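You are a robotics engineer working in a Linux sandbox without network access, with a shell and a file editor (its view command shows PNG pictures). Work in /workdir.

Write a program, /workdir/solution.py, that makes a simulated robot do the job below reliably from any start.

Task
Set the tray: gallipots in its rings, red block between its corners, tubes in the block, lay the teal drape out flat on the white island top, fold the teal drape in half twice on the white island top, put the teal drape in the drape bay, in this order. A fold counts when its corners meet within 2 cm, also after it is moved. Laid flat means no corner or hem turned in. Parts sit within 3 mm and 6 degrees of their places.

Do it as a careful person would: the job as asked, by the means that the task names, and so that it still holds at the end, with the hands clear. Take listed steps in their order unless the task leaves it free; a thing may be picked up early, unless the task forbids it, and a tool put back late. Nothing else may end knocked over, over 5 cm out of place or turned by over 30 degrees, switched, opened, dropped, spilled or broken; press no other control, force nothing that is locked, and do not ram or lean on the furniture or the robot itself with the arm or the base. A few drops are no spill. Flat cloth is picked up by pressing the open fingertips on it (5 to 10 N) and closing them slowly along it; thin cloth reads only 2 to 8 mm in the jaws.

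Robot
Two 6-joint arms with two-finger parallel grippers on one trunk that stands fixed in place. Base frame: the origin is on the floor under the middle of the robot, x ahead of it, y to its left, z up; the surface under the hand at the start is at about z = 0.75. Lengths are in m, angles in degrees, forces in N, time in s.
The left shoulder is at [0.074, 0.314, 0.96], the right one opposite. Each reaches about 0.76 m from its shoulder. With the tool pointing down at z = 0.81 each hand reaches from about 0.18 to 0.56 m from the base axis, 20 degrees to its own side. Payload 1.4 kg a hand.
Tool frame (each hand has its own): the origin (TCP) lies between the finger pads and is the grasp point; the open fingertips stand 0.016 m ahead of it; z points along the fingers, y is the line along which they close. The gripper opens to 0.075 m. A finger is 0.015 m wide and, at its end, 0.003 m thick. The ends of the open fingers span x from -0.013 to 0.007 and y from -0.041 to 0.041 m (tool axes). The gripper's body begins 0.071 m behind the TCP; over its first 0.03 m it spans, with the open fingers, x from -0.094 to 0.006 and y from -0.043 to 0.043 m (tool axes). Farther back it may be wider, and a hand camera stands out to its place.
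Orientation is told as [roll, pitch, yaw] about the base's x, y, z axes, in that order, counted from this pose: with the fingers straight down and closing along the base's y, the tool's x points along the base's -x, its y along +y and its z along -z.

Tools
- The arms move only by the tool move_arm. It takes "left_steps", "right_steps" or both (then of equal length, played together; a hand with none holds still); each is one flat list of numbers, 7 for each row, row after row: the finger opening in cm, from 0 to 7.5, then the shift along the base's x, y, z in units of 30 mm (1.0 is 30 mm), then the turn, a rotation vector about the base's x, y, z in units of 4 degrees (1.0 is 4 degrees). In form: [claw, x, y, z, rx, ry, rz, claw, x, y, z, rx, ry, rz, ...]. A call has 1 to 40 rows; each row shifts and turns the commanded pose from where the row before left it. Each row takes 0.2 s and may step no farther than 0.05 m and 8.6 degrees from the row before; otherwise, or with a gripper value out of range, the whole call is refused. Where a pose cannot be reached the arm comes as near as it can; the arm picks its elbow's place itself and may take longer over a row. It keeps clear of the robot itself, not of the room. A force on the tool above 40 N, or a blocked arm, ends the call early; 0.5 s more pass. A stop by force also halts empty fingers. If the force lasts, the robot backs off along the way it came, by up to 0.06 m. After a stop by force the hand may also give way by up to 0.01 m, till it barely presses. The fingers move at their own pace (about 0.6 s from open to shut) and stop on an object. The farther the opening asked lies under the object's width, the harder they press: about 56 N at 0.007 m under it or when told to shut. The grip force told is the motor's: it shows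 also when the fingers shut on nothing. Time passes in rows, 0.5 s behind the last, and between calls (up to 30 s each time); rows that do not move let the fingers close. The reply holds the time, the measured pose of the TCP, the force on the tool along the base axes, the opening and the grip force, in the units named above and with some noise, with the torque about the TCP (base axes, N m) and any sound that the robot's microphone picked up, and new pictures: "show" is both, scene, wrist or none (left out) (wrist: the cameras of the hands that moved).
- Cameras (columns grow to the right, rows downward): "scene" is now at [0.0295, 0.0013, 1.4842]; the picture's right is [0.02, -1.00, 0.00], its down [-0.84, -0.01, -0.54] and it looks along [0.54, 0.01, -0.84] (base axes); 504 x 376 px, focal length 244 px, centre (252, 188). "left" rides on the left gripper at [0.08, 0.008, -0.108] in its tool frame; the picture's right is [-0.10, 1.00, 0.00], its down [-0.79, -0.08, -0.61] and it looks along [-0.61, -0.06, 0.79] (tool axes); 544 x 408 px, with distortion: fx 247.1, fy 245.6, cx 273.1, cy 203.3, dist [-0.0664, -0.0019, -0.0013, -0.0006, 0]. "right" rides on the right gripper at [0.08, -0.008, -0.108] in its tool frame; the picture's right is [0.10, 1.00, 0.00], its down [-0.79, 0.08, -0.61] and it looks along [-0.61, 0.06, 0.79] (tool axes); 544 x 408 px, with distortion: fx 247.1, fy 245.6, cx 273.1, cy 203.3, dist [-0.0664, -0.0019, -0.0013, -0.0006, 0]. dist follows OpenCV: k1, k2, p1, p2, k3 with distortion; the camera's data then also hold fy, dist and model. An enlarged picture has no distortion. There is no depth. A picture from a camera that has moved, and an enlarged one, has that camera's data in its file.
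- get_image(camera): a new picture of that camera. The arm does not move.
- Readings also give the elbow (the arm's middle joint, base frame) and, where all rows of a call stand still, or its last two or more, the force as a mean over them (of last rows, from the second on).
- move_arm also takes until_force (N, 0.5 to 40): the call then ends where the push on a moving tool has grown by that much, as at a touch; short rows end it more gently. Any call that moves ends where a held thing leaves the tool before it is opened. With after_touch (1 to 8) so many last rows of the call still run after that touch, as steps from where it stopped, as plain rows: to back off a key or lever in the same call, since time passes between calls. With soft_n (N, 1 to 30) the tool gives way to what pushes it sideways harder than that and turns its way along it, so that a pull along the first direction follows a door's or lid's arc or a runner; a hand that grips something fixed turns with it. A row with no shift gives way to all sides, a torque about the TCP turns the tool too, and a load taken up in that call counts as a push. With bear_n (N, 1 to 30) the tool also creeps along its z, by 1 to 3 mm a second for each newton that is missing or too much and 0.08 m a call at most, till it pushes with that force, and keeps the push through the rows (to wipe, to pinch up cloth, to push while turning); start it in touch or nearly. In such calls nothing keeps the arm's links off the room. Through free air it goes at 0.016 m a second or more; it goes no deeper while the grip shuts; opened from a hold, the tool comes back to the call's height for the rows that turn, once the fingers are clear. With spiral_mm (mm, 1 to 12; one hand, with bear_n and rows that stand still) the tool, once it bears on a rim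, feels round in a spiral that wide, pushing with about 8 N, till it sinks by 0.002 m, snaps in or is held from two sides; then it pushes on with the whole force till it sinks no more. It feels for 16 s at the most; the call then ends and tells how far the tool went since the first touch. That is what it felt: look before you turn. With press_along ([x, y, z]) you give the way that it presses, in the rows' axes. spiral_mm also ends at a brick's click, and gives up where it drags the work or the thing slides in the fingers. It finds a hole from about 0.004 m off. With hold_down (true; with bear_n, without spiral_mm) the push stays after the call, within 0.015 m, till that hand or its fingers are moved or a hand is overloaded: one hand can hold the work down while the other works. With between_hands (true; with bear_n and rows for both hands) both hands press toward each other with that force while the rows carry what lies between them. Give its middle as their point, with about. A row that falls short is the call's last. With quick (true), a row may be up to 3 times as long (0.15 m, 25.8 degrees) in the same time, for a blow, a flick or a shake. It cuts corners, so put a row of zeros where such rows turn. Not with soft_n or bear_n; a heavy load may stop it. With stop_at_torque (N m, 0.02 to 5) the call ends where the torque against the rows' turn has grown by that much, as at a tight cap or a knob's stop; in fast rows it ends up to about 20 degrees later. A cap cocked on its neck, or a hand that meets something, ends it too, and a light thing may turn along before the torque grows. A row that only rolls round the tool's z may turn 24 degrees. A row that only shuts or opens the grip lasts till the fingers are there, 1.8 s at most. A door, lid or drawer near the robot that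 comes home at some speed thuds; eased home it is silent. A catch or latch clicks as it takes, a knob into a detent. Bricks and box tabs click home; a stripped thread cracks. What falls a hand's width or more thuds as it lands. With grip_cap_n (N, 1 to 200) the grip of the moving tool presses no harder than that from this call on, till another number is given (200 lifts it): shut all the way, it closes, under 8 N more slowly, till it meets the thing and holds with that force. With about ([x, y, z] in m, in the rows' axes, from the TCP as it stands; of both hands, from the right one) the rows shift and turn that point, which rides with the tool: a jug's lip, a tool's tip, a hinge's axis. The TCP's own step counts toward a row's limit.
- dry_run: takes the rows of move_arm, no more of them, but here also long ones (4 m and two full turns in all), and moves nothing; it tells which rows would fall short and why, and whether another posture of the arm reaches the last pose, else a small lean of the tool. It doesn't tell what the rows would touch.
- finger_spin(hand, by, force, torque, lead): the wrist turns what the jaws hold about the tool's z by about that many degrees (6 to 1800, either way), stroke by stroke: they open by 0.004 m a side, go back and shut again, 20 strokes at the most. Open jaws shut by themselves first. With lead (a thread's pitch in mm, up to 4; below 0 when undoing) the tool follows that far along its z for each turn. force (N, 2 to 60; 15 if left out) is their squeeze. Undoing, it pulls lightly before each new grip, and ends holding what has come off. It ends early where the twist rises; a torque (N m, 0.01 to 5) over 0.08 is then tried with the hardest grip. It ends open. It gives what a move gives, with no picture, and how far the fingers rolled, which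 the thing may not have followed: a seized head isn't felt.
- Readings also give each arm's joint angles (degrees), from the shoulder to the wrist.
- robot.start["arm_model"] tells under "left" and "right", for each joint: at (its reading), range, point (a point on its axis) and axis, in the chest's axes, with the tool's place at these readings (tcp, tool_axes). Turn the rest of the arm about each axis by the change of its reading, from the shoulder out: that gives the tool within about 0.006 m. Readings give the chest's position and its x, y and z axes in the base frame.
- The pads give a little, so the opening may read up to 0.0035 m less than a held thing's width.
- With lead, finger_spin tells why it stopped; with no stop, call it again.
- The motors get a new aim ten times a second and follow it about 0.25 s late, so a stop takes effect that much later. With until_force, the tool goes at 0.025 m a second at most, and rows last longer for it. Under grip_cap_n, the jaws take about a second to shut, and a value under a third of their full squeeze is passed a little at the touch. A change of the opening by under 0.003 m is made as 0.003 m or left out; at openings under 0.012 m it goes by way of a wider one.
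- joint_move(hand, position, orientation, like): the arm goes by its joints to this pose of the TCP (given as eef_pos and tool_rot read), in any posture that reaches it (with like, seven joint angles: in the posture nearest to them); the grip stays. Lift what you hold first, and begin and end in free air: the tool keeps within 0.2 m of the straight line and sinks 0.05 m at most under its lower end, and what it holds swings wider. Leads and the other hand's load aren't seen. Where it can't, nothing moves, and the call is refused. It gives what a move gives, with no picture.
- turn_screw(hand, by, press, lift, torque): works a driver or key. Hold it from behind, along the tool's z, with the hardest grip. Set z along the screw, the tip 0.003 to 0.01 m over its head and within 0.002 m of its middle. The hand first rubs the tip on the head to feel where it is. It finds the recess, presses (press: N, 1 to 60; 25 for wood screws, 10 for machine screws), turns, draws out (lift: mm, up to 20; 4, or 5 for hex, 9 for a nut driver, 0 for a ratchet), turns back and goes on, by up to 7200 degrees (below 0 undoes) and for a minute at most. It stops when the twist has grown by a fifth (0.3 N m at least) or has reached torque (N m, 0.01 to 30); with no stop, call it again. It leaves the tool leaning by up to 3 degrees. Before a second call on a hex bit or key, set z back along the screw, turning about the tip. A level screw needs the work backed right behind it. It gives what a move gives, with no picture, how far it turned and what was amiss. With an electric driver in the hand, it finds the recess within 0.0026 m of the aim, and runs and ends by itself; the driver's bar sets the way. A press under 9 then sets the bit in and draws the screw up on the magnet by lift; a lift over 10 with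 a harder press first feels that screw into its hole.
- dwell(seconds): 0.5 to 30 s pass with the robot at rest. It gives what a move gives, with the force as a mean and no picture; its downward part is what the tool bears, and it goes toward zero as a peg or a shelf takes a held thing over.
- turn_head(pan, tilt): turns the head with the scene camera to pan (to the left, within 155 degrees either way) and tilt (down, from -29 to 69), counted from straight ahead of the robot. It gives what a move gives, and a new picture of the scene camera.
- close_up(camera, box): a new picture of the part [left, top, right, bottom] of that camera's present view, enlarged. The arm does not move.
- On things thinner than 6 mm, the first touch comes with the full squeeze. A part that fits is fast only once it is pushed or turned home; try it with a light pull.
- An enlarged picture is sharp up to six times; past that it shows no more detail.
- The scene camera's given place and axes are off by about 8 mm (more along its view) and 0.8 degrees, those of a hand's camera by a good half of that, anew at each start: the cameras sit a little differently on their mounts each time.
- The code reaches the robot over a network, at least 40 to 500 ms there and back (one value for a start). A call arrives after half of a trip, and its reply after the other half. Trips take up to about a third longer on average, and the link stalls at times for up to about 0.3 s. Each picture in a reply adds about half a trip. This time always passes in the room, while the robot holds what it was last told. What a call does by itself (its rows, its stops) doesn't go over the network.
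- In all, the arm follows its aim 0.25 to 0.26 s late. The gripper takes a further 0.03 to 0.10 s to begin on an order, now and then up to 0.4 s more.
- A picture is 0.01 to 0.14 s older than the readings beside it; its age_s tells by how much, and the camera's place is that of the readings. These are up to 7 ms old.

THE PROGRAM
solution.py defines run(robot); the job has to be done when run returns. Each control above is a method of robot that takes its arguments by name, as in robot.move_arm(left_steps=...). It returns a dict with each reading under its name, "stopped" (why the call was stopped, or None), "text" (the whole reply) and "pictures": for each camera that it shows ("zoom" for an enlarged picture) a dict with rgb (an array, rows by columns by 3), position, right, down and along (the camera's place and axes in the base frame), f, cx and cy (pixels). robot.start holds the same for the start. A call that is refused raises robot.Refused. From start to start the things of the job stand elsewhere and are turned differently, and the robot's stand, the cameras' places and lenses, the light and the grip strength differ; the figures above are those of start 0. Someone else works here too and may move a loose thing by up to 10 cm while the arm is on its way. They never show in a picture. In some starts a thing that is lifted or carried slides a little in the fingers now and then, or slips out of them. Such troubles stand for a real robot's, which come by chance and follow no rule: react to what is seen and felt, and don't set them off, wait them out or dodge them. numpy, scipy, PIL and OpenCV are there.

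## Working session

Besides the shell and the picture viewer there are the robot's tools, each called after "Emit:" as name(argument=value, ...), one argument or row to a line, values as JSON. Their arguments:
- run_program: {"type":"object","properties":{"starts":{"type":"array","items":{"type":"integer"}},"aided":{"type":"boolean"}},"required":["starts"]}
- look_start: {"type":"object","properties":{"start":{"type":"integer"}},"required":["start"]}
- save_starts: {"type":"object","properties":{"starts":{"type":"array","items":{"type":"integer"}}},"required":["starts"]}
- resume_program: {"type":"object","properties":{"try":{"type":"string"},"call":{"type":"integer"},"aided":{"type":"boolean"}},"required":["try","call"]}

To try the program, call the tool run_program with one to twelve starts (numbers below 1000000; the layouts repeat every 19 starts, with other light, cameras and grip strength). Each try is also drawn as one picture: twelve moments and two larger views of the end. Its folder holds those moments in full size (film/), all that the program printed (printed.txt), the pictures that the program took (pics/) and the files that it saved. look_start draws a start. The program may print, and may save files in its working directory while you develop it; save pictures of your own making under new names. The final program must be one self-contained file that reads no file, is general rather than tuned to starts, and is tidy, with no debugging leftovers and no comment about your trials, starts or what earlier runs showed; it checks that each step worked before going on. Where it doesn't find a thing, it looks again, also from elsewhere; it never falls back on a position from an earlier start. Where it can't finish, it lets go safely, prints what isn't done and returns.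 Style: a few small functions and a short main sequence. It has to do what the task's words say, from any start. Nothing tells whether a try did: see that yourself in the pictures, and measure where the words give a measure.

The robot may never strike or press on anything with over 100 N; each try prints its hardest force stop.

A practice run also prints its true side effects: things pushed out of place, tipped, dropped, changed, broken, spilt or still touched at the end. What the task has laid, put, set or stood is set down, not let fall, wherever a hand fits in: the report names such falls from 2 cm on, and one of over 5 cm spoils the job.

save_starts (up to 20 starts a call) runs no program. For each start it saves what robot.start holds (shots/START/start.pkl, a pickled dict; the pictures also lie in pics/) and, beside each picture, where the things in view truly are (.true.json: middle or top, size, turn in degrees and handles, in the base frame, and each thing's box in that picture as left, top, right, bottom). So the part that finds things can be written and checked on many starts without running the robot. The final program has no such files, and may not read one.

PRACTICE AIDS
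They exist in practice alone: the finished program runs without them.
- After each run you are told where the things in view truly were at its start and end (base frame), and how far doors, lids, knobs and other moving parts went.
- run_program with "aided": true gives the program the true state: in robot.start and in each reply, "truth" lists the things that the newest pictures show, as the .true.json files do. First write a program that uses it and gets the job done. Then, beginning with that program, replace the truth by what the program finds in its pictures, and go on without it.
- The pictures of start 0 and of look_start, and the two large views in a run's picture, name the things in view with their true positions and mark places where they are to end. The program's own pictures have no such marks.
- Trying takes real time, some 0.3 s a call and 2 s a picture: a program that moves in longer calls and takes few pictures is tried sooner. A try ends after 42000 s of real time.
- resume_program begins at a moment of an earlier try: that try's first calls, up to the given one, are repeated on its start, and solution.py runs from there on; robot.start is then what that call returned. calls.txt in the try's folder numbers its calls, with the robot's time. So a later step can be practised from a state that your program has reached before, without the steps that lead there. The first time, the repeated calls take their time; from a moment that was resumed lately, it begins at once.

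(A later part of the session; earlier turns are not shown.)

```bash
cd /workdir && cat dev/p5_drape.py
```

```text
# ---------------------------------------------------------------- holding the drape by a hem

FINGER_END = 0.016
EMPTY = 0.0008                 # shut jaws that read less hold no cloth
TWO_LAYERS = (0.00205, 0.0036)  # what they read on two flat layers
BESIDE = 0.008                 # a hem is taken with one finger on it and one so far beside it
LEANS, ROLLS = np.arange(-36, 73, 6), np.arange(-42, 91, 6)
LOW_TILTS = [(lean, roll) for lean in range(0, 37, 6) for roll in (54, 48, 42)]


class Hold:
    """A hand's place on a hem, so far along it from a corner; `inward` points across the hem into the cloth."""

    def __init__(self, arm, corner, along, reach, inward, yaw=-90, lean=0):
        self.arm, self.corner, self.along, self.reach, self.inward = arm, corner, along, reach, inward
        self.yaw, self.lean, self.roll = yaw, lean, 0

    @property
    def tip(self):
        return placed(self.arm.pose, [0, 0, FINGER_END])

    def pose(self, tip, lean, roll):
        """The tool's pose, leaning along the hem and rolled inwards about it, with the fingertips there."""
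        upright = hand_pose(tip, heading(self.inward) + self.yaw, lean)
        axes = turn(np.cross(self.inward, UP) * np.radians(roll)) @ upright[:3, :3]
        return frame(tip - axes @ [0, 0, FINGER_END], axes)

    def place(self, corner):
        """Where the fingertips belong when the corner lies there."""
        return level(corner + (self.along + self.inward) * self.reach, TOP)

    def sight(self, view, doubt):
        """Finds the corner, and the hand's place on the hem, in a picture; tells whether both show."""
        points = teal_outline(view)
        corner = sight_corner(points, self.corner, self.along, self.inward, doubt) if self.reach else self.corner
        hem = None if corner is None else sight_hem(points, corner + self.along * self.reach, self.inward)
        if hem is not None:
            self.corner, self.hem = corner, level(hem, TOP)
        return hem is not None

    def ease(self, tips, roll, other, rolls=ROLLS, force=0):
        """The lean and roll nearest to the wanted ones that reach these places at ease beside the other arm."""
        best = (np.inf, None)
        for cost, *tilt in sorted((1.5 * abs(a - self.lean) + abs(b - roll), a, b) for a in LEANS for b in rolls):
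            if cost >= best[0]:
                break
            for tip in tips:
                cost += self.arm.strain(self.pose(tip, *tilt), other, force) / len(tips) if cost < best[0] else 0
            best = min(best, (cost, tilt), key=lambda option: option[0])
        if best[1] is None:
            raise Failed(f"the drape is out of the {self.arm.side} arm's reach")
        return best[1]


def look_at_hem(rig, hold, tilt):
    """Brings the hand over its place on the hem, and returns a picture that shows the corner."""
    arm = hold.arm
    for back, doubt in ((0.07, 0.04), (0.15, 0.12), (0.07, 0.04), (0.11, 0.04), (0.15, 0.04)):
        tip = level(hold.corner + hold.along * hold.reach + hold.inward * 0.01, TOP)
        away = unit(UP * 0.4 - hold.pose(tip, *hold.ease([tip], tilt, NO_BALLS))[:3, 2])
        over = tip + away * back
        rig.travel({arm: hold.pose(over, *hold.ease([tip + UP * 0.01, over], tilt, rig.hull_beside(arm)))})
        view = rig.look(arm)
        if hold.sight(view, doubt) and doubt < 0.05:
            return view
    raise Slipped("the drape's hem was not where it had been seen")


def scoop(rig, hold):
    """Presses one fingertip on the cloth and sweeps the hem up against it with the other."""
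    arm, force = hold.arm, 10
    for bite in (0.035, 0.038, 0.041, 0.044):
        arm.opening = opening = bite + BESIDE
        widths = np.r_[np.arange(opening, 0.0115, -0.005), 0]
        tilts = np.degrees(0.0006 / np.maximum(widths, 0.02))
        view = look_at_hem(rig, hold, tilts[0])
        for _ in range(4):
            tip = hold.hem + hold.inward * (bite - opening / 2)
            lean, _ = hold.ease([tip, tip + hold.inward * opening / 2], tilts[0], rig.hull_beside(arm), tilts[:1], force)
            lower = rig.press(arm, hold.pose(tip, lean, tilts[0]), force)
            view.refresh()
            hold.sight(view, 0.04)
            off = (hold.tip - hold.hem) @ hold.inward + opening / 2 - bite
            log('NOTE press', arm.side, round(lower, 4), 'lean', lean, 'off', round(off, 4), 'J3', round(np.degrees(arm.angles[2])))
            if abs(lower) < 0.004 and abs(off) < 0.004:
                break
        inner = level(hold.tip + hold.inward * opening / 2, TOP)
        poses = [hold.pose(inner - hold.inward * max(width, 0.003) / 2, lean, tilt) for width, tilt in zip(widths, tilts)]
        if rig.play({arm: arm.aims(poses[1:], -force * UP)}, {arm: widths[1:]}):
            rig.grip([arm], 0)
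        poses = [shifted(pose, UP * 0.012) for pose in poses]
        rig.move({arm: poses[-1:]}, speed=0.05, learn=False)
        hold.taken = (inner - hold.hem) @ hold.inward
        log('NOTE scoop', arm.side, arm.width, 'taken', round(hold.taken, 4), 'reach', round((inner - hold.corner) @ hold.along, 4))
        if arm.width > EMPTY:
            hold.reach, hold.start, hold.lean = (inner - hold.corner) @ hold.along, inner, lean
            return
        rig.play({arm: arm.aims(poses[::-1], np.zeros(3))}, {arm: widths[::-1]})
        rig.move({arm: [shifted(poses[0], UP * 0.04)]})
    raise Failed("the drape's hem could not be picked up")


def gather(rig, hold, slant):
    """Sets a fingertip on the table on either side of a corner, and shuts them on all its layers."""
    arm, force = hold.arm, 9
    for hold.reach in hold.reach + np.array([0, 0.003, 0.006]):
        arm.opening, hold.lean = min(OPEN, 3 * hold.reach + 0.022), 6
        view, hold.lean = look_at_hem(rig, hold, 0), slant
        for _ in range(4):
            lean, _ = hold.ease([hold.place(hold.corner)], 0, rig.hull_beside(arm), [0], force)
            lower = rig.press(arm, hold.pose(hold.place(hold.corner), lean, 0), force)
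            view.refresh()
            hold.sight(view, 0.04)
            if max(abs(lower), apart(hold.tip, hold.place(hold.corner))) < 0.004:
                break
        pose, hold.start = hold.pose(level(hold.tip, TOP), lean, 0), level(hold.tip, TOP)
        widths = np.r_[np.arange(arm.opening - 0.008, 0.0115, -0.008), 0]
        if rig.play({arm: arm.aims([pose] * len(widths), -force * UP)}, {arm: widths}):
            rig.grip([arm], 0)
        log('NOTE key gather', arm.side[0], arm.width, 'lean', lean, ((hold.tip - hold.corner) @ np.c_[hold.inward, hold.along] * 1000).round())
        taken = (hold.tip - hold.corner) @ (hold.inward + hold.along) / 2
        rig.move({arm: [shifted(pose, UP * 0.012)]}, speed=0.05, learn=False)
        if arm.width > EMPTY:
            hold.reach, hold.taken, hold.lean = taken, taken, lean
            return
        rig.grip([arm], OPEN)
        rig.move({arm: [shifted(pose, UP * 0.05)]})
    raise Failed("the drape's corner could not be picked up")


def lower_finger(hold, tilt, along, inward, up, opening=OPEN):
    """The pose of the rolled hand that has its lower fingertip so far along, inwards and up from the corner."""
    across = hold.inward * np.cos(np.radians(tilt[1])) + UP * np.sin(np.radians(tilt[1]))
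    tip = level(hold.corner, TOP + up) + hold.along * along + hold.inward * inward
    return hold.pose(tip + across * (opening / 2 + 0.003), *tilt)


def easiest_tilt(rig, hold, steps):
    """The least strain with which the lower finger takes these steps, and the lean and roll for it."""
    other = rig.hull_beside(hold.arm) - [0, 0, 0, 0.005]
    return min((max(hold.arm.strain(lower_finger(hold, tilt, *step), other) for step in steps)
                + 0.1 * abs(tilt[0] - 24) - tilt[1], tilt) for tilt in LOW_TILTS)


def face_corner(rig, hold, last_step):
    """Sets the lower finger on the top in front of the corner, and finds the corner from there."""
    arm, points, beside = hold.arm, survey_drape(rig), (0.01, -0.028)
    arm.opening, hold.corner = OPEN, points[(points @ (hold.along + hold.inward)).argmin()]
    _, tilt = easiest_tilt(rig, hold, [(*beside, 0), last_step])
    log('PEEK', _N[0]); log('NOTE trace', arm.side[0], tilt, mm(hold.corner[:2]))
    rig.travel({arm: lower_finger(hold, tilt, *beside, 0.05)})
    rig.feel_top(arm, lower_finger(hold, tilt, *beside, 0), 4)
    seen = sight_corner(teal_outline(rig.look(arm)), hold.corner, hold.along, hold.inward, 0.05)
    hold.corner = hold.corner if seen is None else seen


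def slip_under(rig, hold, holder, depth, space):
    """Slips the lower finger under the hem beside the hand that holds it up; tells whether cloth covers it now."""
    arm, (far, aside) = hold.arm, (holder.tip - hold.corner) @ np.c_[hold.along, hold.inward]
    ways = []
    for along in far - space - np.array([0, 0.006, 0.015, 0.025, 0.035]):
        hem = (aside - holder.taken) * along / far
        steps = [(along, hem - 0.028, 0.015), (along, hem - 0.01, 0.006), (along, hem + depth + 0.004, 0.006)]
        strain, tilt = easiest_tilt(rig, hold, steps)
        ways.append((strain - 1500 * along, tilt, steps))
    _, tilt, steps = min(ways)
    hold.lean, hold.roll = tilt
    log('NOTE trace in', mm([far, aside, far - steps[0][0]]), tilt)
    if rig.move({arm: [shifted(arm.pose, UP * 0.015), *(lower_finger(hold, tilt, *step) for step in steps)]}, 0.08, learn=False):
        return False
    view = rig.look(arm)
    log('PEEKE', _N[0])
    finger = [[(0, np.copysign(y, -arm.pose[2, 1]), 0.008) for y in np.linspace(0.035, 0.045, 11)]]
    return view.sample(teal_mask(view).astype(np.float32), placed(arm.pose, finger)).min() > 0.5


def raised(hold, height):
    """Where a hand holds its corner up so that the hem slopes down to the other corner."""
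    return hold.start + hold.along * height ** 2 / 0.2 + UP * height


def run_to_corner(rig, hold, steps):
    """Runs the lower finger along under the hem, and shuts the jaws on the corner; tells whether they hold two layers."""
    arm, (_, tilt) = hold.arm, easiest_tilt(rig, hold, [steps[0], steps[-1]])
    halfway = lower_finger(hold, np.mean([tilt, (hold.lean, hold.roll)], 0), 0.06, steps[0][1] + 0.006, 0.001)
    poses, (hold.lean, hold.roll) = [lower_finger(hold, tilt, *step) for step in steps], tilt
    if rig.move({arm: [halfway, poses[0]]}, speed=0.05, push=-1.5 * UP):
        return False
    log(TRUTH and log('PEEKC', rig.look(arm).n) or None)
    if rig.play({arm: arm.aims(poses, np.zeros(3))}, {arm: [step[3] for step in steps]}):
        rig.grip([arm], 0)
    log('NOTE key traced', arm.side[0], arm.width); peek(rig, arm); pairs(rig, 't')
    return TWO_LAYERS[0] < arm.width < TWO_LAYERS[1]


def take_corner(rig, hold, holder, lift, space):
    """Takes a corner by its faces, while the other hand holds the hem up so high and so far from where the finger enters."""
    for height, depth in ((lift, 0.028), (lift + 0.008, 0.032)):
        steps = [(0.02, depth, 0.007 * (1 - width / OPEN), width) for width in (*np.arange(OPEN, 0.012, -0.01), 0)]
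        carry(rig, {holder: [raised(holder, height)]}, speed=0.08)
        face_corner(rig, hold, steps[-1])
        if slip_under(rig, hold, holder, depth, space) and run_to_corner(rig, hold, steps):
            hold.reach, hold.taken, hold.start = 0.023, 0.014, level(hold.tip, TOP)
            return
        log('NOTE key missed')
        hold.arm.opening = max(hold.arm.opening, 0.02)
        carry(rig, {hold: hold.tip + np.array([[0, 0.005], [0.045, 0.01], [0.045, 0.07]]) @ [-hold.inward, UP]}, speed=0.06)
        rest(rig, [hold.arm])
    raise Slipped("the drape's corner could not be taken between the fingers")


def carry(rig, ways, tilts=None, speed=0.12, push=(0, 0, 0)):
    """Takes the fingertips of each hold through its points, all in step; tilts holds yaw, lean and roll for each."""
    last, paths = {hold: hold.tip for hold in ways}, {hold.arm: [] for hold in ways}
    hulls = {arm: arm.hull(arm.angles + arm.offsets) for arm in rig.arms}
    for index, ends in enumerate(zip(*ways.values())):
        count = int(max(np.linalg.norm(end - last[hold]) for hold, end in zip(ways, ends)) / (0.6 * speed)) + 1
        for hold, tilt in zip(ways, np.broadcast_to(tilts[index], (2, 3)) if tilts else []):
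            hold.yaw, hold.lean, hold.roll = tilt
        for tips in np.linspace(list(last.values()), ends, count + 1)[1:]:
            for hold, tip in zip(ways, tips):
                arm, other = hold.arm, hulls[rig.other(hold.arm)]
                pose = hold.pose(tip, *hold.ease([tip], hold.roll, other))
                paths[arm].append(pose)
                hulls[arm] = arm.hull(arm.solve(pose)[0] + arm.offsets)
        last = dict(zip(ways, ends))
    if rig.move(paths, speed=speed, push=push) or any(hold.arm.opening == 0 and hold.arm.width < EMPTY for hold in ways):
        raise Slipped("the drape slipped out of the fingers")


def let_go(rig, ends, opening=0.06, stroke=()):
    """Opens the fingers at these places just over the top, so that the hem unrolls, and withdraws by way of a stroke."""
    rig.settle({hold.arm: shifted(hold.arm.pose, end - hold.tip) for hold, end in ends.items()}, 0.0015, 2)
    log(note_release(rig, ends))
    arms = [hold.arm for hold in ends]
    rig.grip(arms, opening, round(opening / 0.02))
    way = np.array([*stroke, (0.03, 0.09)] if stroke else [(0, 0.06), (0, 0.11)])
    carry(rig, {hold: level(hold.tip, TOP) + way @ [hold.inward, UP] for hold in ends}, speed=0.06 if stroke else 0.12)
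    rest(rig, arms)


def rest(rig, arms):
    for arm in arms[::-1]:
        rig.travel({arm: rest_pose(arm)})


# ---------------------------------------------------------------- sliding the drape under the fingertips

def touch_cloth(rig, arm, point, force, lean=0, opening=0.012, yaw=None):
    """Presses the fingertips on the cloth, and returns the hand's place."""
    tip = level(point, CLOTH)
    hold = Hold(arm, tip, toward(90), 0, toward(0), arm.bearing(tip) if yaw is None else yaw, lean)
    pose = hold.pose(tip, *hold.ease([tip, tip + UP * 0.04], 0, rig.hull_beside(arm), [0], force))
    arm.opening = opening
    rig.travel({arm: shifted(pose, UP * 0.04)})
    rig.feel_top(arm, pose, force)
    return hold


def lift_fingers(rig, holds):
    carry(rig, {hold: hold.tip + np.outer([0.012, 0.045], UP) for hold in holds}, speed=0.08)


def slide_cloth(rig, arm, point, shift):
    """Presses the fingertips on the cloth and slides it along."""
    hold = touch_cloth(rig, arm, point, 5)
    end, way = hold.tip + shift, unit(shift)
    for lead in (0, 1, 1):
        short = (end - hold.tip) @ way
        if short > 0.002:
            carry(rig, {hold: [end + way * short * lead]}, speed=0.04, push=5 * (0.5 * way - UP))
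    lift_fingers(rig, [hold])


# ---------------------------------------------------------------- spreading, folding and stowing the drape

def within_reach(rig):
    """The ends of the drape's near hem, after they have been pushed clear of the robot."""
    for _ in range(3):
        left, right = near_hem(survey_drape(rig))
        across = unit(left - right)
        ends = [(rig.left, left, -across), (rig.right, right, across)]
        close = [(arm, end, along) for arm, end, along in ends if end[0] < 0.258]
        for arm, end, along in close:
            slide_cloth(rig, arm, end + np.cross(across, UP) * 0.05 + along * 0.05, toward(0) * (0.28 - end[0]))
            rest(rig, [arm])
        if not close:
            return left, right
    raise Failed("the drape's hem lies too near the robot")


def spread(rig, tray):
    """Lifts the drape by its near hem till it hangs free, swings it out and lays it down towards the robot."""
    left, right = within_reach(rig)
    across = unit(left - right)
    inward = np.cross(across, UP)
    holds = [Hold(rig.left, left, -across, 0.015, inward), Hold(rig.right, right, across, 0.015, inward)]
    for hold in holds:
        scoop(rig, hold)
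    high = DRAPE[0] - holds[0].taken + V('clear', 0.045)
    carry(rig, {hold: [hold.start + inward * 0.1 + UP * 0.17, hold.start + inward * 0.12 + UP * high] for hold in holds},
          [(-90, 0, 20), (-90, 0, 60)])
    rim = placed(tray, TRAY_RIM).min(0)
    corner = level([max(0.262, rim[0] - 0.017), rim[1] - 0.037], TOP)
    span, run = DRAPE[1] + 0.006 - holds[0].reach - holds[1].reach, 0.625 - corner[0]
    for hold in holds:
        hold.inward, hold.lean = toward(0), 0
    ends = {hold: corner + [hold.taken, -holds[0].reach - aside, 0] for hold, aside in zip(holds, (0, span))}
    carry(rig, {hold: [end + [run - 0.135, 0, high]] for hold, end in ends.items()}, [(-90, 0, 75)])
    rig.call("dwell", seconds=1.5)
    log(hang(rig))
    path = np.array([[run, 0, high], [run, 0, high - V('drop', 0.026)], [run, 0, high - 0.07], [run - 0.025, 0, run - 0.025],
                     [0.2, 0, 0.225], [0.04, 0, 0.07]])
    carry(rig, {hold: end + path for hold, end in ends.items()}, [(-90, 0, roll) for roll in (75, 75, 75, 70, 45, 36)], speed=0.23)
    ends = {hold: end + [0.006, 0, 0.028] for hold, end in ends.items()}
    carry(rig, {hold: [end] for hold, end in ends.items()}, speed=0.08)
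    let_go(rig, ends)


def smooth(rig, corners):
    """Draws the last two of the corners outwards where a ridge keeps a side short."""
    for other, end, beside in (corners[[0, 3, 2]], corners[[1, 2, 3]]):
        way, short = unit(end - other), DRAPE[0] - np.linalg.norm(end - other)
        if short > 0.012:
            slide_cloth(rig, rig.right, end - way * 0.06 + unit(beside - end) * 0.045, way * min(short - 0.004, 0.05))
    rest(rig, [rig.right])


def lay_flat(rig, tray):
    for _ in range(4):
        spread(rig, tray)
        for order in (1, -1, None):
            points = survey_drape(rig)
            log('PEEK', _N[0]); corners()
            if has_size(points, DRAPE, 0.015):
                log('NOTE key blunt', np.array(blunt_corners(points)).astype(int))
                if not any(blunt_corners(points)):
                    return
                break
            if order:
                log('NOTE key smooth', order)
                smooth(rig, four_corners(points)[::order])
    raise Failed("the drape would not lie flat")


def near_holds(rig, reach, yaw=-90):
    left, right, far_right, far_left = four_corners(survey_drape(rig))
    way = unit(far_left + far_right - left - right)
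    across = np.cross(way, UP)
    return [Hold(*place, reach, way, yaw) for place in zip(rig.arms, (left, right), (across, -across))]


def landing_places(free, leads):
    """Where the fingertips let go for the held corners to fall on the free ones."""
    return {hold: level(corner, TOP) + hold.along * (hold.reach + slack) - hold.inward * (hold.taken + lead)
            for (hold, corner), (slack, lead) in zip(free.items(), leads)}


def fold(rig, holds, length, far, tilts, leads, height):
    """Lifts the held corners till the far ones are drawn within reach, and turns them over; returns where to let go."""
    way, near = holds[0].inward, np.mean([hold.corner[0] for hold in holds])
    taken = np.mean([hold.taken for hold in holds])
    ahead, half, high = 0.25 - near - taken, length / 2 - 0.018 - taken, length + 0.325 - taken - far
    rise = np.outer([0, ahead, ahead, ahead + 0.03], way) + np.outer([0.06, half, high, half], UP)
    carry(rig, {hold: hold.start + hold.along * 0.003 + rise for hold in holds}, tilts[:4])
    free, seen = {hold: hold.corner + way * (far - near) for hold in holds}, set()
    for stages in ([], [(0.5, 0.7)], [(0.27, 0.5)]):
        if stages:
            carry(rig, {hold: end + half * np.array(stages) @ [-way, UP]
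                        for hold, end in landing_places(free, leads).items()}, speed=0.1)
        for hold in holds[::-1]:
            corner = sight_corner(teal_outline(rig.look(hold.arm)), free[hold], hold.along, -way, 0.06)
            log(note_free(hold, corner, free))
            if corner is not None:
                for other in set(holds) - seen - {hold}:
                    free[other] = free[other] + corner - free[hold]
                free[hold] = corner
                seen.add(hold)
    ends = {hold: end + UP * height for hold, end in landing_places(free, leads).items()}
    carry(rig, {hold: [end + (UP - way) * 0.02, end] for hold, end in ends.items()}, tilts[4:], 0.08)
    log(FREE.__setitem__(0, free))
    return ends


def check_size(rig, sides, fault):
    if not has_size(survey_drape(rig), sides, V('play', 0.025)):
        raise Failed(fault)


def flip_hem(rig, spot, way, clear):
    """Pins the cloth with one fingertip, and opens the other one along it to push a turned hem over."""
    arm, force, widths = rig.left if spot[1] > -0.08 else rig.right, 7, np.linspace(0.015, OPEN, 13)
    hold, tilts = Hold(arm, spot, np.cross(way, UP), 0, way), np.degrees(clear / widths)
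    lean, _ = hold.ease([spot, spot + way * 0.06], tilts[-1], rig.hull_beside(arm), tilts[-1:], force)
    poses = [hold.pose(level(spot, CLOTH) + way * width / 2, lean, tilt) for width, tilt in zip(widths, tilts)]
    arm.opening = widths[0]
    rig.travel({arm: shifted(poses[0], UP * 0.04)})
    rig.feel_top(arm, poses[0], force)
    rig.play({arm: arm.aims(poses[1:], -force * UP)}, {arm: widths[1:]})
    log(TRUTH and log('PEEKL', rig.look(arm).n) or None)
    carry(rig, {hold: level(hold.tip, CLOTH) + np.array([[0, 0.007], [0.02, 0.009], [0.02, 0.05]]) @ [way, UP]}, speed=0.05)
    rest(rig, [arm])


def unroll_hem(rig):
    """Turns the hem of the folded drape's upper half out, wherever it has stayed turned back."""
    for share, clear in ((30, 0.0015), (85, 0.0008), (50, 0.0003), (15, 0), (70, -0.0005), (30, -0.001), (None, None)):
        view, points = picture_drape(rig)
        corners = four_corners(points)
        lip, way = turned_hem(view, corners), unit([-1, -1, 1, 1] @ corners)
        if not len(lip):
            return
        log('NOTE key lip', len(lip)); log('PEEK', _N[0]); pairs(None, 'key')
        if share:
            asides, backs = ((lip - corners[3]) @ np.c_[np.cross(way, UP), -way]).T
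            aside = np.percentile(asides, share, method="nearest")
            back = np.percentile(backs[np.abs(asides - aside) < 0.02], 85) + 0.028
            flip_hem(rig, corners[3] + np.cross(way, UP) * np.clip(aside, 0.025, DRAPE[1] - 0.025) - way * back, way, clear)
    raise Failed("the drape's hem stays turned back")


def fold_once(rig, tray):
    holds = near_holds(rig, 0.015)
    for hold in holds[::-1]:
        scoop(rig, hold)
    tilts = [(-90, 0, 0)] * 4 + [[(-90, V('lean', 30), roll), (-90, 0, roll)] for roll in (-18, -30)]
    let_go(rig, fold(rig, holds, DRAPE[0], max(0.46, tray[0, 3] + 0.145), tilts, [(0.003, V('lead', 0.009)), (0.005, V('lead', 0.009) - 0.009)], V('height', 0.03)))
    unroll_hem(rig)
    check_size(rig, DRAPE / [2, 1], "the corners of the first fold do not meet")


def right_rim(tray):
    return placed(tray, TRAY_RIM)[:, 1].min()


def turn_strip(rig, tray):
    """Turns the folded drape to the right by a quarter, sliding it under the fingertips of both hands."""
    corners, rim = four_corners(survey_drape(rig)), right_rim(tray)
    knots = np.array([[*corners.mean(0)[:2], heading([1, -1, -1, 1] @ corners) - 90],
                      [0.43, rim - 0.232, -30], [0.47, rim - 0.21, -60], [0.5, rim - 0.165, -96]])
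    path = np.vstack([knots[0], *(np.linspace(a, b, 4)[1:] for a, b in zip(knots, knots[1:]))])
    lefts, rights = np.swapaxes([placed(upright(level(place, CLOTH), place[2]), [[-0.078, 0.03, 0], [0.06, -0.125, 0]])
                                 for place in path], 0, 1)
    left = touch_cloth(rig, rig.left, lefts[0], 4, 30, 0.004)
    right = touch_cloth(rig, rig.right, rights[0], 4, 12, 0.004, V('turn_yaw', 75))
    tilts = [[(left.yaw, 30, 0), (right.yaw + angle, 12, 0)] for angle in path[1:, 2] - path[0, 2]]
    carry(rig, {left: lefts[1:], right: rights[1:]}, tilts, 0.08, -4 * UP)
    lift_fingers(rig, [left, right])
    rest(rig, rig.arms)


def take_end(rig):
    """Takes both corners at the near end of the strip by their faces: each hand holds the end up for the other."""
    holds = left, right = near_holds(rig, 0.012, -45)
    corners, right.yaw = [hold.corner for hold in holds], 90
    gather(rig, left, V('slant', 30))
    carry(rig, {left: [raised(left, height) for height in (0.02, 0.035, 0.048)]}, [(-55, 42, 0), (-72, 42, 0), (-90, 48, 0)], 0.1)
    take_corner(rig, right, left, V('lift', 0.055), 0.04)
    carry(rig, {left: [raised(left, 0.035), raised(left, 0.012) - left.inward * 0.008],
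                right: [raised(right, 0.025), raised(right, 0.04)]},
          [[(-70, 36, 0), (90, 36, 30)], [(-45, 30, 0), (90, 48, 6)]], 0.08)
    let_go(rig, {left: left.tip}, 0.05)
    log(pairs(rig, 'g'))
    left.yaw = -90
    take_corner(rig, left, right, 0.044, 0.048)
    for hold, corner in zip(holds, corners):
        hold.corner, hold.start = corner, hold.place(corner)
    return holds


def fold_again(rig, tray):
    turn_strip(rig, tray)
    log(stage(rig, tray, 'turned'))
    fold_strip(rig, tray)


def fold_strip(rig, tray):
    corners = four_corners(survey_drape(rig))
    near, left = min(0.43, tray[0, 3] + 0.11), min(right_rim(tray) / 2 - 0.115, -0.11)
    slide_cloth(rig, rig.right, corners.mean(0), [near - corners[:2, 0].min(), left - corners[0, 1], 0])
    rest(rig, [rig.right])
    tilts = [[(-90, 24, roll), (90, 24, roll)] for roll in (24, 0, 0, 0, -24, -36)]
    ends = fold(rig, take_end(rig), DRAPE[1], 0.46, tilts, [(0.005, 0.028), (-0.004, 0.015)], 0.018)
    let_go(rig, ends, 0.04, [(0.02, 0.022), (0.035, 0.037)])
    check_size(rig, DRAPE[::-1] / 2, "the corners of the second fold do not meet")


def press_crease(rig):
    """Presses the open fingertips on the crease, all along it."""
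    points = survey_drape(rig)
    left, right = four_corners(points)[:2]
    along, last = unit(right - left), apart(left, right) - OPEN - 0.016
    for start in (0, 0.025, 0.05, last):
        spot = left + along * (start + OPEN / 2 + 0.008)
        edge = sight_hem(points, spot, np.cross(UP, along))
        spot = (spot if edge is None else edge) + np.cross(UP, along) * 0.008
        lift_fingers(rig, [touch_cloth(rig, rig.right, spot, 8, opening=OPEN, yaw=heading(along) + 90)])
    rest(rig, [rig.right])


def centre_packet(rig, tray):
    """Slides the packet to the middle of the bay unless it lies clear of the rim."""
    for slide in (True, True, False):
        points = placed(np.linalg.inv(tray), survey_drape(rig)) - BAY
        log('NOTE key bay', mm(points.min(0)[:2]), mm(points.max(0)[:2])); pairs(None, 'key b', FOUR)
        if np.abs(points[:, :2]).max() < BAY_HALF + 0.006 * (not slide):
            return
        if slide:
            off = level((points.min(0) + points.max(0)) / 2, 0)
            slide_cloth(rig, rig.left, placed(tray, BAY + off), -off)
            rest(rig, [rig.left])
    raise Failed("the drape does not lie within its bay")


def stow(rig, tray):
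    """Slides the packet beside the bay, and draws it over the rim by the corner where its creases meet."""
    if V('press', True):
        press_crease(rig)
    corners = four_corners(survey_drape(rig))
    log(pairs(None, 'key p', FOUR))
    slide_cloth(rig, rig.right, corners.mean(0), level(placed(tray, BAY + [-0.01, -0.2, 0]), CLOTH) - corners[0])
    rest(rig, [rig.right])
    hold = near_holds(rig, V('stow_reach', 0.018), -45)[0]
    log(pairs(None, 'key s', FOUR))
    gather(rig, hold, 42)
    log(pairs(rig, 'key h', FOUR))
    path = placed(tray, BAY + [[0.035, -0.19, 0.04], [0.07, -0.125, 0.05], [0.045, -0.02, 0.04], [0.005, 0.062, 0.03],
                               [-0.06, 0.096, 0.014]])
    carry(rig, {hold: path}, [(yaw, 24, 0) for yaw in (-58, -78, -74, -65, -54)], 0.08)
    log(pairs(rig, 'key c', FOUR))
    let_go(rig, {hold: path[-1]})
    centre_packet(rig, tray)
```

```bash
cd /workdir && cat dev/p1_base.py
```

```text
"""Sets the transfer tray, then spreads the teal drape, folds it twice and lays it in its bay."""
import cv2
import numpy as np
from scipy.optimize import least_squares
from scipy.spatial.transform import Rotation

TOP = 0.75                     # height of the island top
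FLOOR = TOP + 0.004            # height of the tray's floor
UP = np.array([0.0, 0.0, 1.0])
FINGERS_DOWN = np.diag([-1.0, 1.0, -1.0])
OPEN = 0.075


class Failed(Exception):
    """A step did not work, and trying again has not helped."""


class Slipped(Failed):
    """A thing has left its place or the fingers; the step can begin again."""


# ---------------------------------------------------------------- geometry

def turn(vector):
    return cv2.Rodrigues(np.asarray(vector, float))[0]


def turn_between(a, b):
    return Rotation.from_matrix(b[:3, :3] @ a[:3, :3].T).as_rotvec()


def frame(origin, axes=np.eye(3)):
    pose = np.eye(4)
    pose[:3, :3], pose[:3, 3] = axes, origin
    return pose


def shifted(pose, shift, spin=(0, 0, 0)):
    """The pose moved, and turned about its own origin, in base axes."""
    return frame(pose[:3, 3] + shift, turn(spin) @ pose[:3, :3])


def gap(a, b):
    return np.r_[b[:3, 3] - a[:3, 3], turn_between(a, b)]


def placed(pose, points):
    return np.asarray(points, float) @ pose[:3, :3].T + pose[:3, 3]


def level(xy, z):
    return np.array([xy[0], xy[1], z])


def unit(vector):
    return vector / np.linalg.norm(vector, axis=-1, keepdims=True)


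def heading(vector):
    return np.degrees(np.arctan2(vector[1], vector[0]))


def toward(yaw):
    return np.array([np.cos(np.radians(yaw)), np.sin(np.radians(yaw)), 0.0])


def wrapped(angle, period=360):
    return (angle + period / 2) % period - period / 2


def hand_pose(point, yaw, lean=0.0):
    """Tool pose with a level closing line, the fingers leaning towards yaw."""
    return frame(point, turn(UP * np.radians(yaw)) @ turn([0, -np.radians(lean), 0]) @ FINGERS_DOWN)


class View:
    """A picture with its camera: `told` is the camera's pose as read, `pose` the corrected one."""

    def __init__(self, picture, correct, cast):
        axes = np.stack([picture["right"], picture["down"], picture["along"]], axis=1)
        self.told = frame(picture["position"], Rotation.from_matrix(axes).as_matrix())
        self.correct = correct
        self.refresh()
        self.lens = np.array([[picture["f"], 0, picture["cx"] - 0.5],
                              [0, picture.get("fy", picture["f"]), picture["cy"] - 0.5], [0, 0, 1]])
        self.dist = np.array(picture.get("dist", np.zeros(5)), float)
        self.rgb = (picture["rgb"] / cast).astype(np.float32)
        self.size = np.array(self.rgb.shape[1::-1])

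    def refresh(self):
        self.pose = self.correct(self.told)

    @property
    def origin(self):
        return self.pose[:3, 3]

    def project(self, points):
        local = placed(np.linalg.inv(self.pose), points)
        flat = local[..., :2] / np.maximum(local[..., 2:], 1e-3)
        x, y = np.moveaxis(np.clip(flat, -1.6, 1.6), -1, 0)
        k1, k2, p1, p2, k3 = self.dist
        r2 = x * x + y * y
        k = 1 + r2 * (k1 + r2 * (k2 + r2 * k3))
        bent = [x * k + 2 * p1 * x * y + p2 * (r2 + 2 * x * x), y * k + 2 * p2 * x * y + p1 * (r2 + 2 * y * y)]
        return np.stack(bent, axis=-1) * self.lens.diagonal()[:2] + self.lens[:2, 2]

    def local_rays(self, pixels):
        pixels = np.asarray(pixels, float).reshape(-1, 1, 2)
        if not len(pixels):
            return np.zeros((0, 3))
        flat = cv2.undistortPointsIter(pixels, self.lens, self.dist, None, None, (3, 20, 1e-6))[:, 0]
        return np.c_[flat, np.ones(len(flat))]

    def rays(self, pixels):
        return self.local_rays(pixels) @ self.pose[:3, :3].T

    def on_level(self, pixels, z):
        return meet_level(self.origin, self.rays(pixels), z)

    def shows(self, pixels, margin=3):
        return np.all((pixels > margin) & (pixels < self.size - 1 - margin), axis=-1)

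    def sample(self, image, points):
        return sample(image, self.project(points))


def meet_level(origin, rays, z):
    return origin + rays * ((z - origin[2]) / np.minimum(rays[:, 2], -1e-6))[:, None]


def sample(image, pixels):
    """Image values at fractional pixels, which come as rows by columns by 2."""
    pixels = pixels.astype(np.float32)
    return cv2.remap(image, pixels[..., 0], pixels[..., 1], cv2.INTER_LINEAR, borderMode=cv2.BORDER_REPLICATE)


def colour_cast(rgb):
    """A camera's colour cast, judged from the lighter ones of the pixels that are nearly grey."""
    some = rgb[::4, ::4].reshape(-1, 3).astype(float)
    some = some[(some.max(1) < 250) & (some.min(1) > 0.55 * some.max(1)) & (some.min(1) > 50)]
    if len(some) < 200:
        return np.ones(3)
    some = some[some[:, 0] >= np.median(some[:, 0])]
    return np.median(some / some.mean(1, keepdims=True), axis=0)


# ---------------------------------------------------------------- arms

JOINTS = [0, 1, 3, 4, 5, 6]                                    # the third reading is no joint
FRICTION = np.radians([0.2, 0.55, 0.45, 0.45, 0.4, 0.35])      # how far a moving joint trails its aim
STIFFNESS = np.array([80.0, 80, 80, 20, 10, 10])               # N m / rad
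SAG = 0.00015                                                  # m / N by which the arm bends unread
ELBOW_BENT = np.radians(27)
STAND = np.array([0.176, 0.44, 0.858])                          # the arms keep out of this box round the robot
HAND_BALLS = np.array([[0.08, 0, -0.108, 0.026], [0.03, 0, -0.14, 0.015],          # camera and its rod
                       [-0.044, 0.018, -0.112, 0.046], [-0.044, -0.018, -0.112, 0.046],
                       [-0.01, 0.042, -0.09, 0.018], [-0.01, -0.042, -0.09, 0.018], [-0.03, 0, -0.06, 0.035]])
LINK_RADII = (0.06, 0.045, 0.04, 0.04)
NO_BALLS = np.zeros((0, 4))


class Arm:
    """Kinematics of one arm, with the errors of its joint readings and of its camera's mount."""

    def __init__(self, side, start):
        model, chest = start["arm_model"][side], np.array(start["chest position"])
        self.side = side
        self.zero = np.radians(model["at"])[JOINTS]
        self.limits = np.radians(model["range"])[JOINTS] + np.radians([4, -4])
        self.limits[2, 0] = ELBOW_BENT
        self.points = np.array(model["point"])[JOINTS] + chest
        self.axes = unit(np.array(model["axis"])[JOINTS])
        self.tool = frame(model["tcp"] + chest, Rotation.from_matrix(np.transpose(model["tool_axes"])).as_matrix())
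        self.offsets, self.mount = np.zeros(6), np.zeros(6)
        self.lead = np.array([-FRICTION, FRICTION])   # aim minus angle, turning down and up
        self.way = np.zeros(6)
        self.obstacles = NO_BALLS
        self.read(start)
        self.aim, self.opening = self.angles, OPEN

    def read(self, reply):
        axes = Rotation.from_euler("xyz", reply[self.side + "_tool_rot"], degrees=True).as_matrix()
        told = frame(reply[self.side + "_eef_pos"], axes @ FINGERS_DOWN)
        self.angles = np.radians(reply[self.side + "_joint angles"])[JOINTS]
        pose, jacobian = self.forward(self.angles)
        weight = np.array([1, 1, 1, 0.1, 0.1, 0.1])
        self.angles = self.angles + damped_solve(jacobian * weight[:, None], gap(pose, told) * weight, 0.05)
        self.told = told
        self.width = reply[self.side + "_width"]
        self.force = np.array(reply[self.side + "_contact_force"])

    def chain(self, angles):
        """The joints' points and axes, and the tool's pose, at these joint angles."""
        chain, points, axes = np.eye(4), [], []
        for point, axis, angle in zip(self.points, self.axes, angles - self.zero):
            points.append(placed(chain, point))
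            axes.append(chain[:3, :3] @ axis)
            spin = turn(axis * angle)
            chain = chain @ frame(point - spin @ point, spin)
        return np.array(points), np.array(axes), chain @ self.tool

    def forward(self, angles):
        """Tool pose and Jacobian at these joint angles."""
        points, axes, pose = self.chain(angles)
        return pose, np.vstack([np.cross(axes, pose[:3, 3] - points).T, axes.T])

    def hull(self, angles):
        """Balls, as x, y, z and radius, that cover the hand and then the arm."""
        points, _, pose = self.chain(angles)
        links = [np.c_[np.linspace(a, b, 7), np.full(7, radius)]
                 for a, b, radius in zip(points[1:], points[2:], LINK_RADII)]
        return np.vstack([np.c_[placed(pose, HAND_BALLS[:, :3]), HAND_BALLS[:, 3]], *links])

    def solve(self, pose, angles=None):
        """Joint readings that put the tool at this true pose, and whether they reach it."""
        if angles is None:
            swing = np.radians(self.bearing(pose[:3, 3])) * self.axes[0, 2]
            angles = np.r_[swing, np.radians([25, 95, 50, 90, 0])]
        weight, miss = np.array([1, 1, 1, 0.2, 0.2, 0.2]), 0
        for _ in range(30):
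            now, jacobian = self.forward(angles + self.offsets)
            error = gap(now, pose) * weight
            if np.linalg.norm(error) < 5e-5 or abs(miss - np.linalg.norm(error)) < 0.01 * miss:
                break
            miss = np.linalg.norm(error)
            step = damped_solve(jacobian * weight[:, None], error, 0.01)
            angles = np.clip(angles + step * min(1, 0.4 / np.abs(step).max()), *self.limits.T)
        return angles, np.linalg.norm(error) < 1e-3

    def strain(self, pose, other=NO_BALLS, force=0):
        """How awkward a pose is: infinite where it is out of reach or the hand has no room."""
        angles, found = self.solve(pose)
        if not found or np.any(np.abs(angles[:, None] - self.limits) < 0.05) or self.room(angles, force) < 0:
            return np.inf
        crowding = max(0, 0.045 - ball_gap(self.hull(angles + self.offsets), other))
        return max(0, 50 - np.degrees(angles[2])) + 3000 * crowding

    def reaches(self, *poses):
        return all(self.strain(pose) < np.inf for pose in poses)

    def room(self, angles, force=0):
        """The hand's distance from the robot's stand, from the island and from what stands on it."""
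        aim = angles + self.yielding(angles, -UP * force) if force else angles
        told, true = self.hull(aim)[:len(HAND_BALLS)], self.hull(angles + self.offsets)
        stand = (np.abs(told[:, :3]) - told[:, 3:] - STAND).max(1).min()
        return min(stand, (true[:, 2] - true[:, 3]).min() - TOP - 0.006, ball_gap(true, self.obstacles))

    def yielding(self, angles, push):
        """How far the joints' aims have to lie beyond their angles for the tool to push so."""
        return self.forward(angles)[1][:3].T @ push / STIFFNESS

    def bearing(self, point):
        return heading(point - self.points[0])

    def true_tool(self, angles, told, offsets):
        return self.forward(angles + offsets)[0] @ np.linalg.inv(self.forward(angles)[0]) @ told

    @property
    def pose(self):
        return self.true_tool(self.angles, self.told, self.offsets)

    @property
    def point(self):
        return self.pose[:3, 3]

    def correct_by(self, shift):
        """Takes it that the tool truly lies shifted by so much from where it was thought to be."""
        self.offsets = self.offsets + damped_solve(self.forward(self.angles)[1], np.r_[shift, 0, 0, 0], 0.02)

    def camera_correction(self):
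        """A function from the camera's told pose to its true one, for the present posture."""
        angles, told = self.angles, self.told

        def correct(camera, errors=None):
            errors = np.r_[self.offsets, self.mount] if errors is None else errors
            on_tool = shifted(np.linalg.inv(told) @ camera, errors[6:9], errors[9:])
            return self.true_tool(angles, told, errors[:6]) @ on_tool
        return correct

    def aims(self, poses, push):
        """Joint aims that follow the poses, leading friction and pushing with the given force."""
        angles, aims = self.angles, []
        for pose in poses:
            before, angles = angles, self.solve(pose, angles)[0]
            if np.linalg.norm(self.forward(angles + self.offsets)[0][:3, 3] - pose[:3, 3]) > 0.01:
                raise Failed(f"a place is out of the {self.side} arm's reach")
            self.way = np.clip(self.way + (angles - before) / np.radians(0.06), -1, 1)
            lead = (self.lead[0] * (1 - self.way) + self.lead[1] * (1 + self.way)) / 2
            aims.append(angles + lead + self.yielding(angles, push))
        self.goal = angles
        return aims

    def learn_lead(self):
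        self.aim = self.angles + np.clip(self.aim - self.angles, -0.035, 0.035)
        short = np.clip(self.goal - self.angles, -0.01, 0.01) * 0.6
        self.lead += np.outer([1, 0], short * (self.way < -0.5)) + np.outer([0, 1], short * (self.way > 0.5))
        self.lead = np.clip(self.lead, np.array([-3 * FRICTION, -FRICTION]), np.array([FRICTION, 3 * FRICTION]))

    def row(self, aim, opening):
        step = gap(self.forward(self.aim)[0], self.forward(aim)[0])
        self.aim = aim
        return [opening * 100, *(step[:3] / 0.03), *(np.degrees(step[3:]) / 4)]


def ball_gap(some, others):
    gaps = np.linalg.norm(some[:, None, :3] - others[:, :3], axis=2) - some[:, 3:] - others[:, 3]
    return gaps.min(initial=1.0)


def damped_solve(matrix, wanted, damping):
    return matrix.T @ np.linalg.solve(matrix @ matrix.T + damping ** 2 * np.eye(len(wanted)), wanted)


def steps_needed(a, b, shift, degrees):
    step = gap(a, b)
    return max(1, int(np.ceil(max(np.linalg.norm(step[:3]) / shift, np.degrees(np.linalg.norm(step[3:])) / degrees))))


class Rig:
    """The robot: moves its arms along true poses and takes pictures with corrected cameras."""

    def __init__(self, robot):
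        self.robot = robot
        self.left, self.right = self.arms = [Arm(side, robot.start) for side in ("left", "right")]
        self.head_errors = np.zeros(6)
        self.casts = {camera: colour_cast(picture["rgb"]) for camera, picture in robot.start["pictures"].items()}
        self.scene = self.view(robot.start["pictures"]["scene"])
        self.eyes = {arm: (self.view(robot.start["pictures"][arm.side], arm), arm.pose) for arm in self.arms}

    def other(self, arm):
        return self.right if arm is self.left else self.left

    def hull_beside(self, arm):
        other = self.other(arm)
        return other.hull(other.angles + other.offsets)

    def view(self, picture, arm=None):
        if arm:
            return View(picture, arm.camera_correction(), self.casts[arm.side])
        return View(picture, self.correct_head, self.casts["scene"])

    def correct_head(self, camera, errors=None):
        errors = self.head_errors if errors is None else errors
        return camera @ frame(errors[:3], turn(errors[3:]))

    def call(self, tool, **arguments):
        reply = getattr(self.robot, tool)(**arguments)
        for arm in self.arms:
            if arm.side + "_eef_pos" in reply:
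                arm.read(reply)
        return reply

    def look(self, arm=None):
        """A whole picture from this arm's camera, or from the head's."""
        camera = arm.side if arm else "scene"
        view = self.view(self.call("get_image", camera=camera)["pictures"][camera], arm)
        if not arm:
            self.scene = view
        return view

    def zoom(self, points, arm=None):
        """A picture from this arm's camera, or from the head's, enlarged to hold these points."""
        whole = self.scene
        if arm:
            whole, hand = self.eyes[arm]
            points = placed(hand @ np.linalg.inv(arm.pose), points)
        pixels, size = whole.project(points), whole.size
        half = size / 2 * np.clip((np.ptp(pixels, axis=0) / size).max(), 1 / 6, 1)
        middle = np.clip((pixels.min(0) + pixels.max(0)) / 2, half, size - half)
        box = [int(round(edge)) for edge in (*(middle - half), *(middle + half))]
        return self.view(self.call("close_up", camera=arm.side if arm else "scene", box=box)["pictures"]["zoom"], arm)

    def play(self, aims, openings=None, **options):
        """Sends the arms through joint aims; returns why they were stopped, or None."""
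        if self.clearance(aims) < 0.008:
            raise Failed("the arms would get in each other's way")
        rows, longest = {arm: [] for arm in aims}, (0.14, 24) if options.get("quick") else (0.047, 8)
        for index in range(len(next(iter(aims.values())))):
            ends = {arm: (arm.aim, aims[arm][index]) for arm in aims}
            parts = max(steps_needed(arm.forward(a)[0], arm.forward(b)[0], *longest) for arm, (a, b) in ends.items())
            for arm, (a, b) in ends.items():
                opening = openings[arm][index] if openings else arm.opening
                rows[arm] += [arm.row(a + (b - a) * (part + 1) / parts, opening) for part in range(parts)]
                arm.opening = opening
        for first in range(0, len(next(iter(rows.values()))), 40):
            steps = {arm.side + "_steps": np.ravel(rows[arm][first:first + 40]).tolist() for arm in aims}
            reply = self.call("move_arm", **steps, **options)
            halted = [arm for arm in aims if reply["stopped"] or f"{arm.side} hand out of reach" in reply["text"]]
            for arm in halted:
                arm.aim, arm.way = arm.angles, np.zeros(6)
            if halted:
                return reply["stopped"] or "out of reach"
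        return None

    def clearance(self, aims):
        """How near the arms come to each other on their way through these joint aims."""
        count = len(next(iter(aims.values())))
        hulls = [[arm.hull(angles + arm.offsets) for angles in aims.get(arm, [arm.angles] * count)] for arm in self.arms]
        return min(map(ball_gap, *hulls))

    def move(self, paths, speed=0.18, push=(0, 0, 0), learn=True, **options):
        """Takes each arm in straight lines through its poses, all in step."""
        last, poses = {arm: arm.pose for arm in paths}, {arm: [] for arm in paths}
        for index in range(len(next(iter(paths.values())))):
            count = max(steps_needed(last[arm], paths[arm][index], speed * 0.2, 7.5) for arm in paths)
            for arm in paths:
                step = gap(last[arm], paths[arm][index])
                poses[arm] += [shifted(last[arm], step[:3] * part, step[3:] * part)
                               for part in np.arange(1, count + 1) / count]
                last[arm] = paths[arm][index]
        stopped = self.play({arm: arm.aims(poses[arm], np.array(push)) for arm in paths}, **options)
        if learn and not stopped and not np.any(push):
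            for arm in paths:
                arm.learn_lead()
        return stopped

    def travel(self, goals, **options):
        """Swings each arm through the free air to its pose, round its own base and evenly in height."""
        if not all(arm.solve(pose)[1] for arm, pose in goals.items()):
            raise Failed("a place is out of reach")
        ends = {arm: (arm.angles, arm.solve(pose)[0]) for arm, pose in goals.items()}
        count = max(max(steps_needed(arm.pose, goals[arm], 0.033, 5.5), int(np.abs(b - a).max() / 0.11))
                    for arm, (a, b) in ends.items())
        paths = {arm: [arm.forward(angles + arm.offsets)[0] for angles in np.linspace(a, b, count + 1)[1:]]
                 for arm, (a, b) in ends.items()}
        for arm, path in paths.items():
            for pose, z in zip(path, np.linspace(arm.point[2], path[-1][2, 3], count + 1)[1:]):
                pose[2, 3] = z
        return self.move(paths, speed=0.23, **options)

    def settle(self, poses, within=0.001, tries=4):
        """Repeats a move until friction leaves the tools no farther off than that."""
        for _ in range(tries):
            off = {arm: [pose] for arm, pose in poses.items() if np.linalg.norm(pose[:3, 3] - arm.point) > within}
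            if not off or self.move(off):
                break

    def press(self, arm, pose, force):
        """Presses on a surface that is expected at this pose; returns how much lower it was felt."""
        self.move({arm: [shifted(pose, UP * 0.012)]}, speed=0.1)
        stages = [(0.009, 0), (0.006, 0), (0.003, 0), (0, 0), (0, 1 / 3), (0, 2 / 3), (0, 1)]
        self.play({arm: [arm.aims([shifted(pose, UP * z)], -UP * force * part)[0] for z, part in stages]})
        lower = pose[2, 3] - arm.point[2] - force * SAG
        arm.correct_by(UP * lower)
        return lower

    def feel_top(self, arm, pose, force):
        """Presses till the surface is felt where it is expected."""
        for _ in range(3):
            if abs(self.press(arm, pose, force)) < 0.004:
                return

    def grip(self, arms, opening, steps=1, **options):
        openings = {arm: np.linspace(arm.opening, opening, steps + 1)[1:] for arm in arms}
        return self.play({arm: [arm.aim] * steps for arm in arms}, openings, **options)
```

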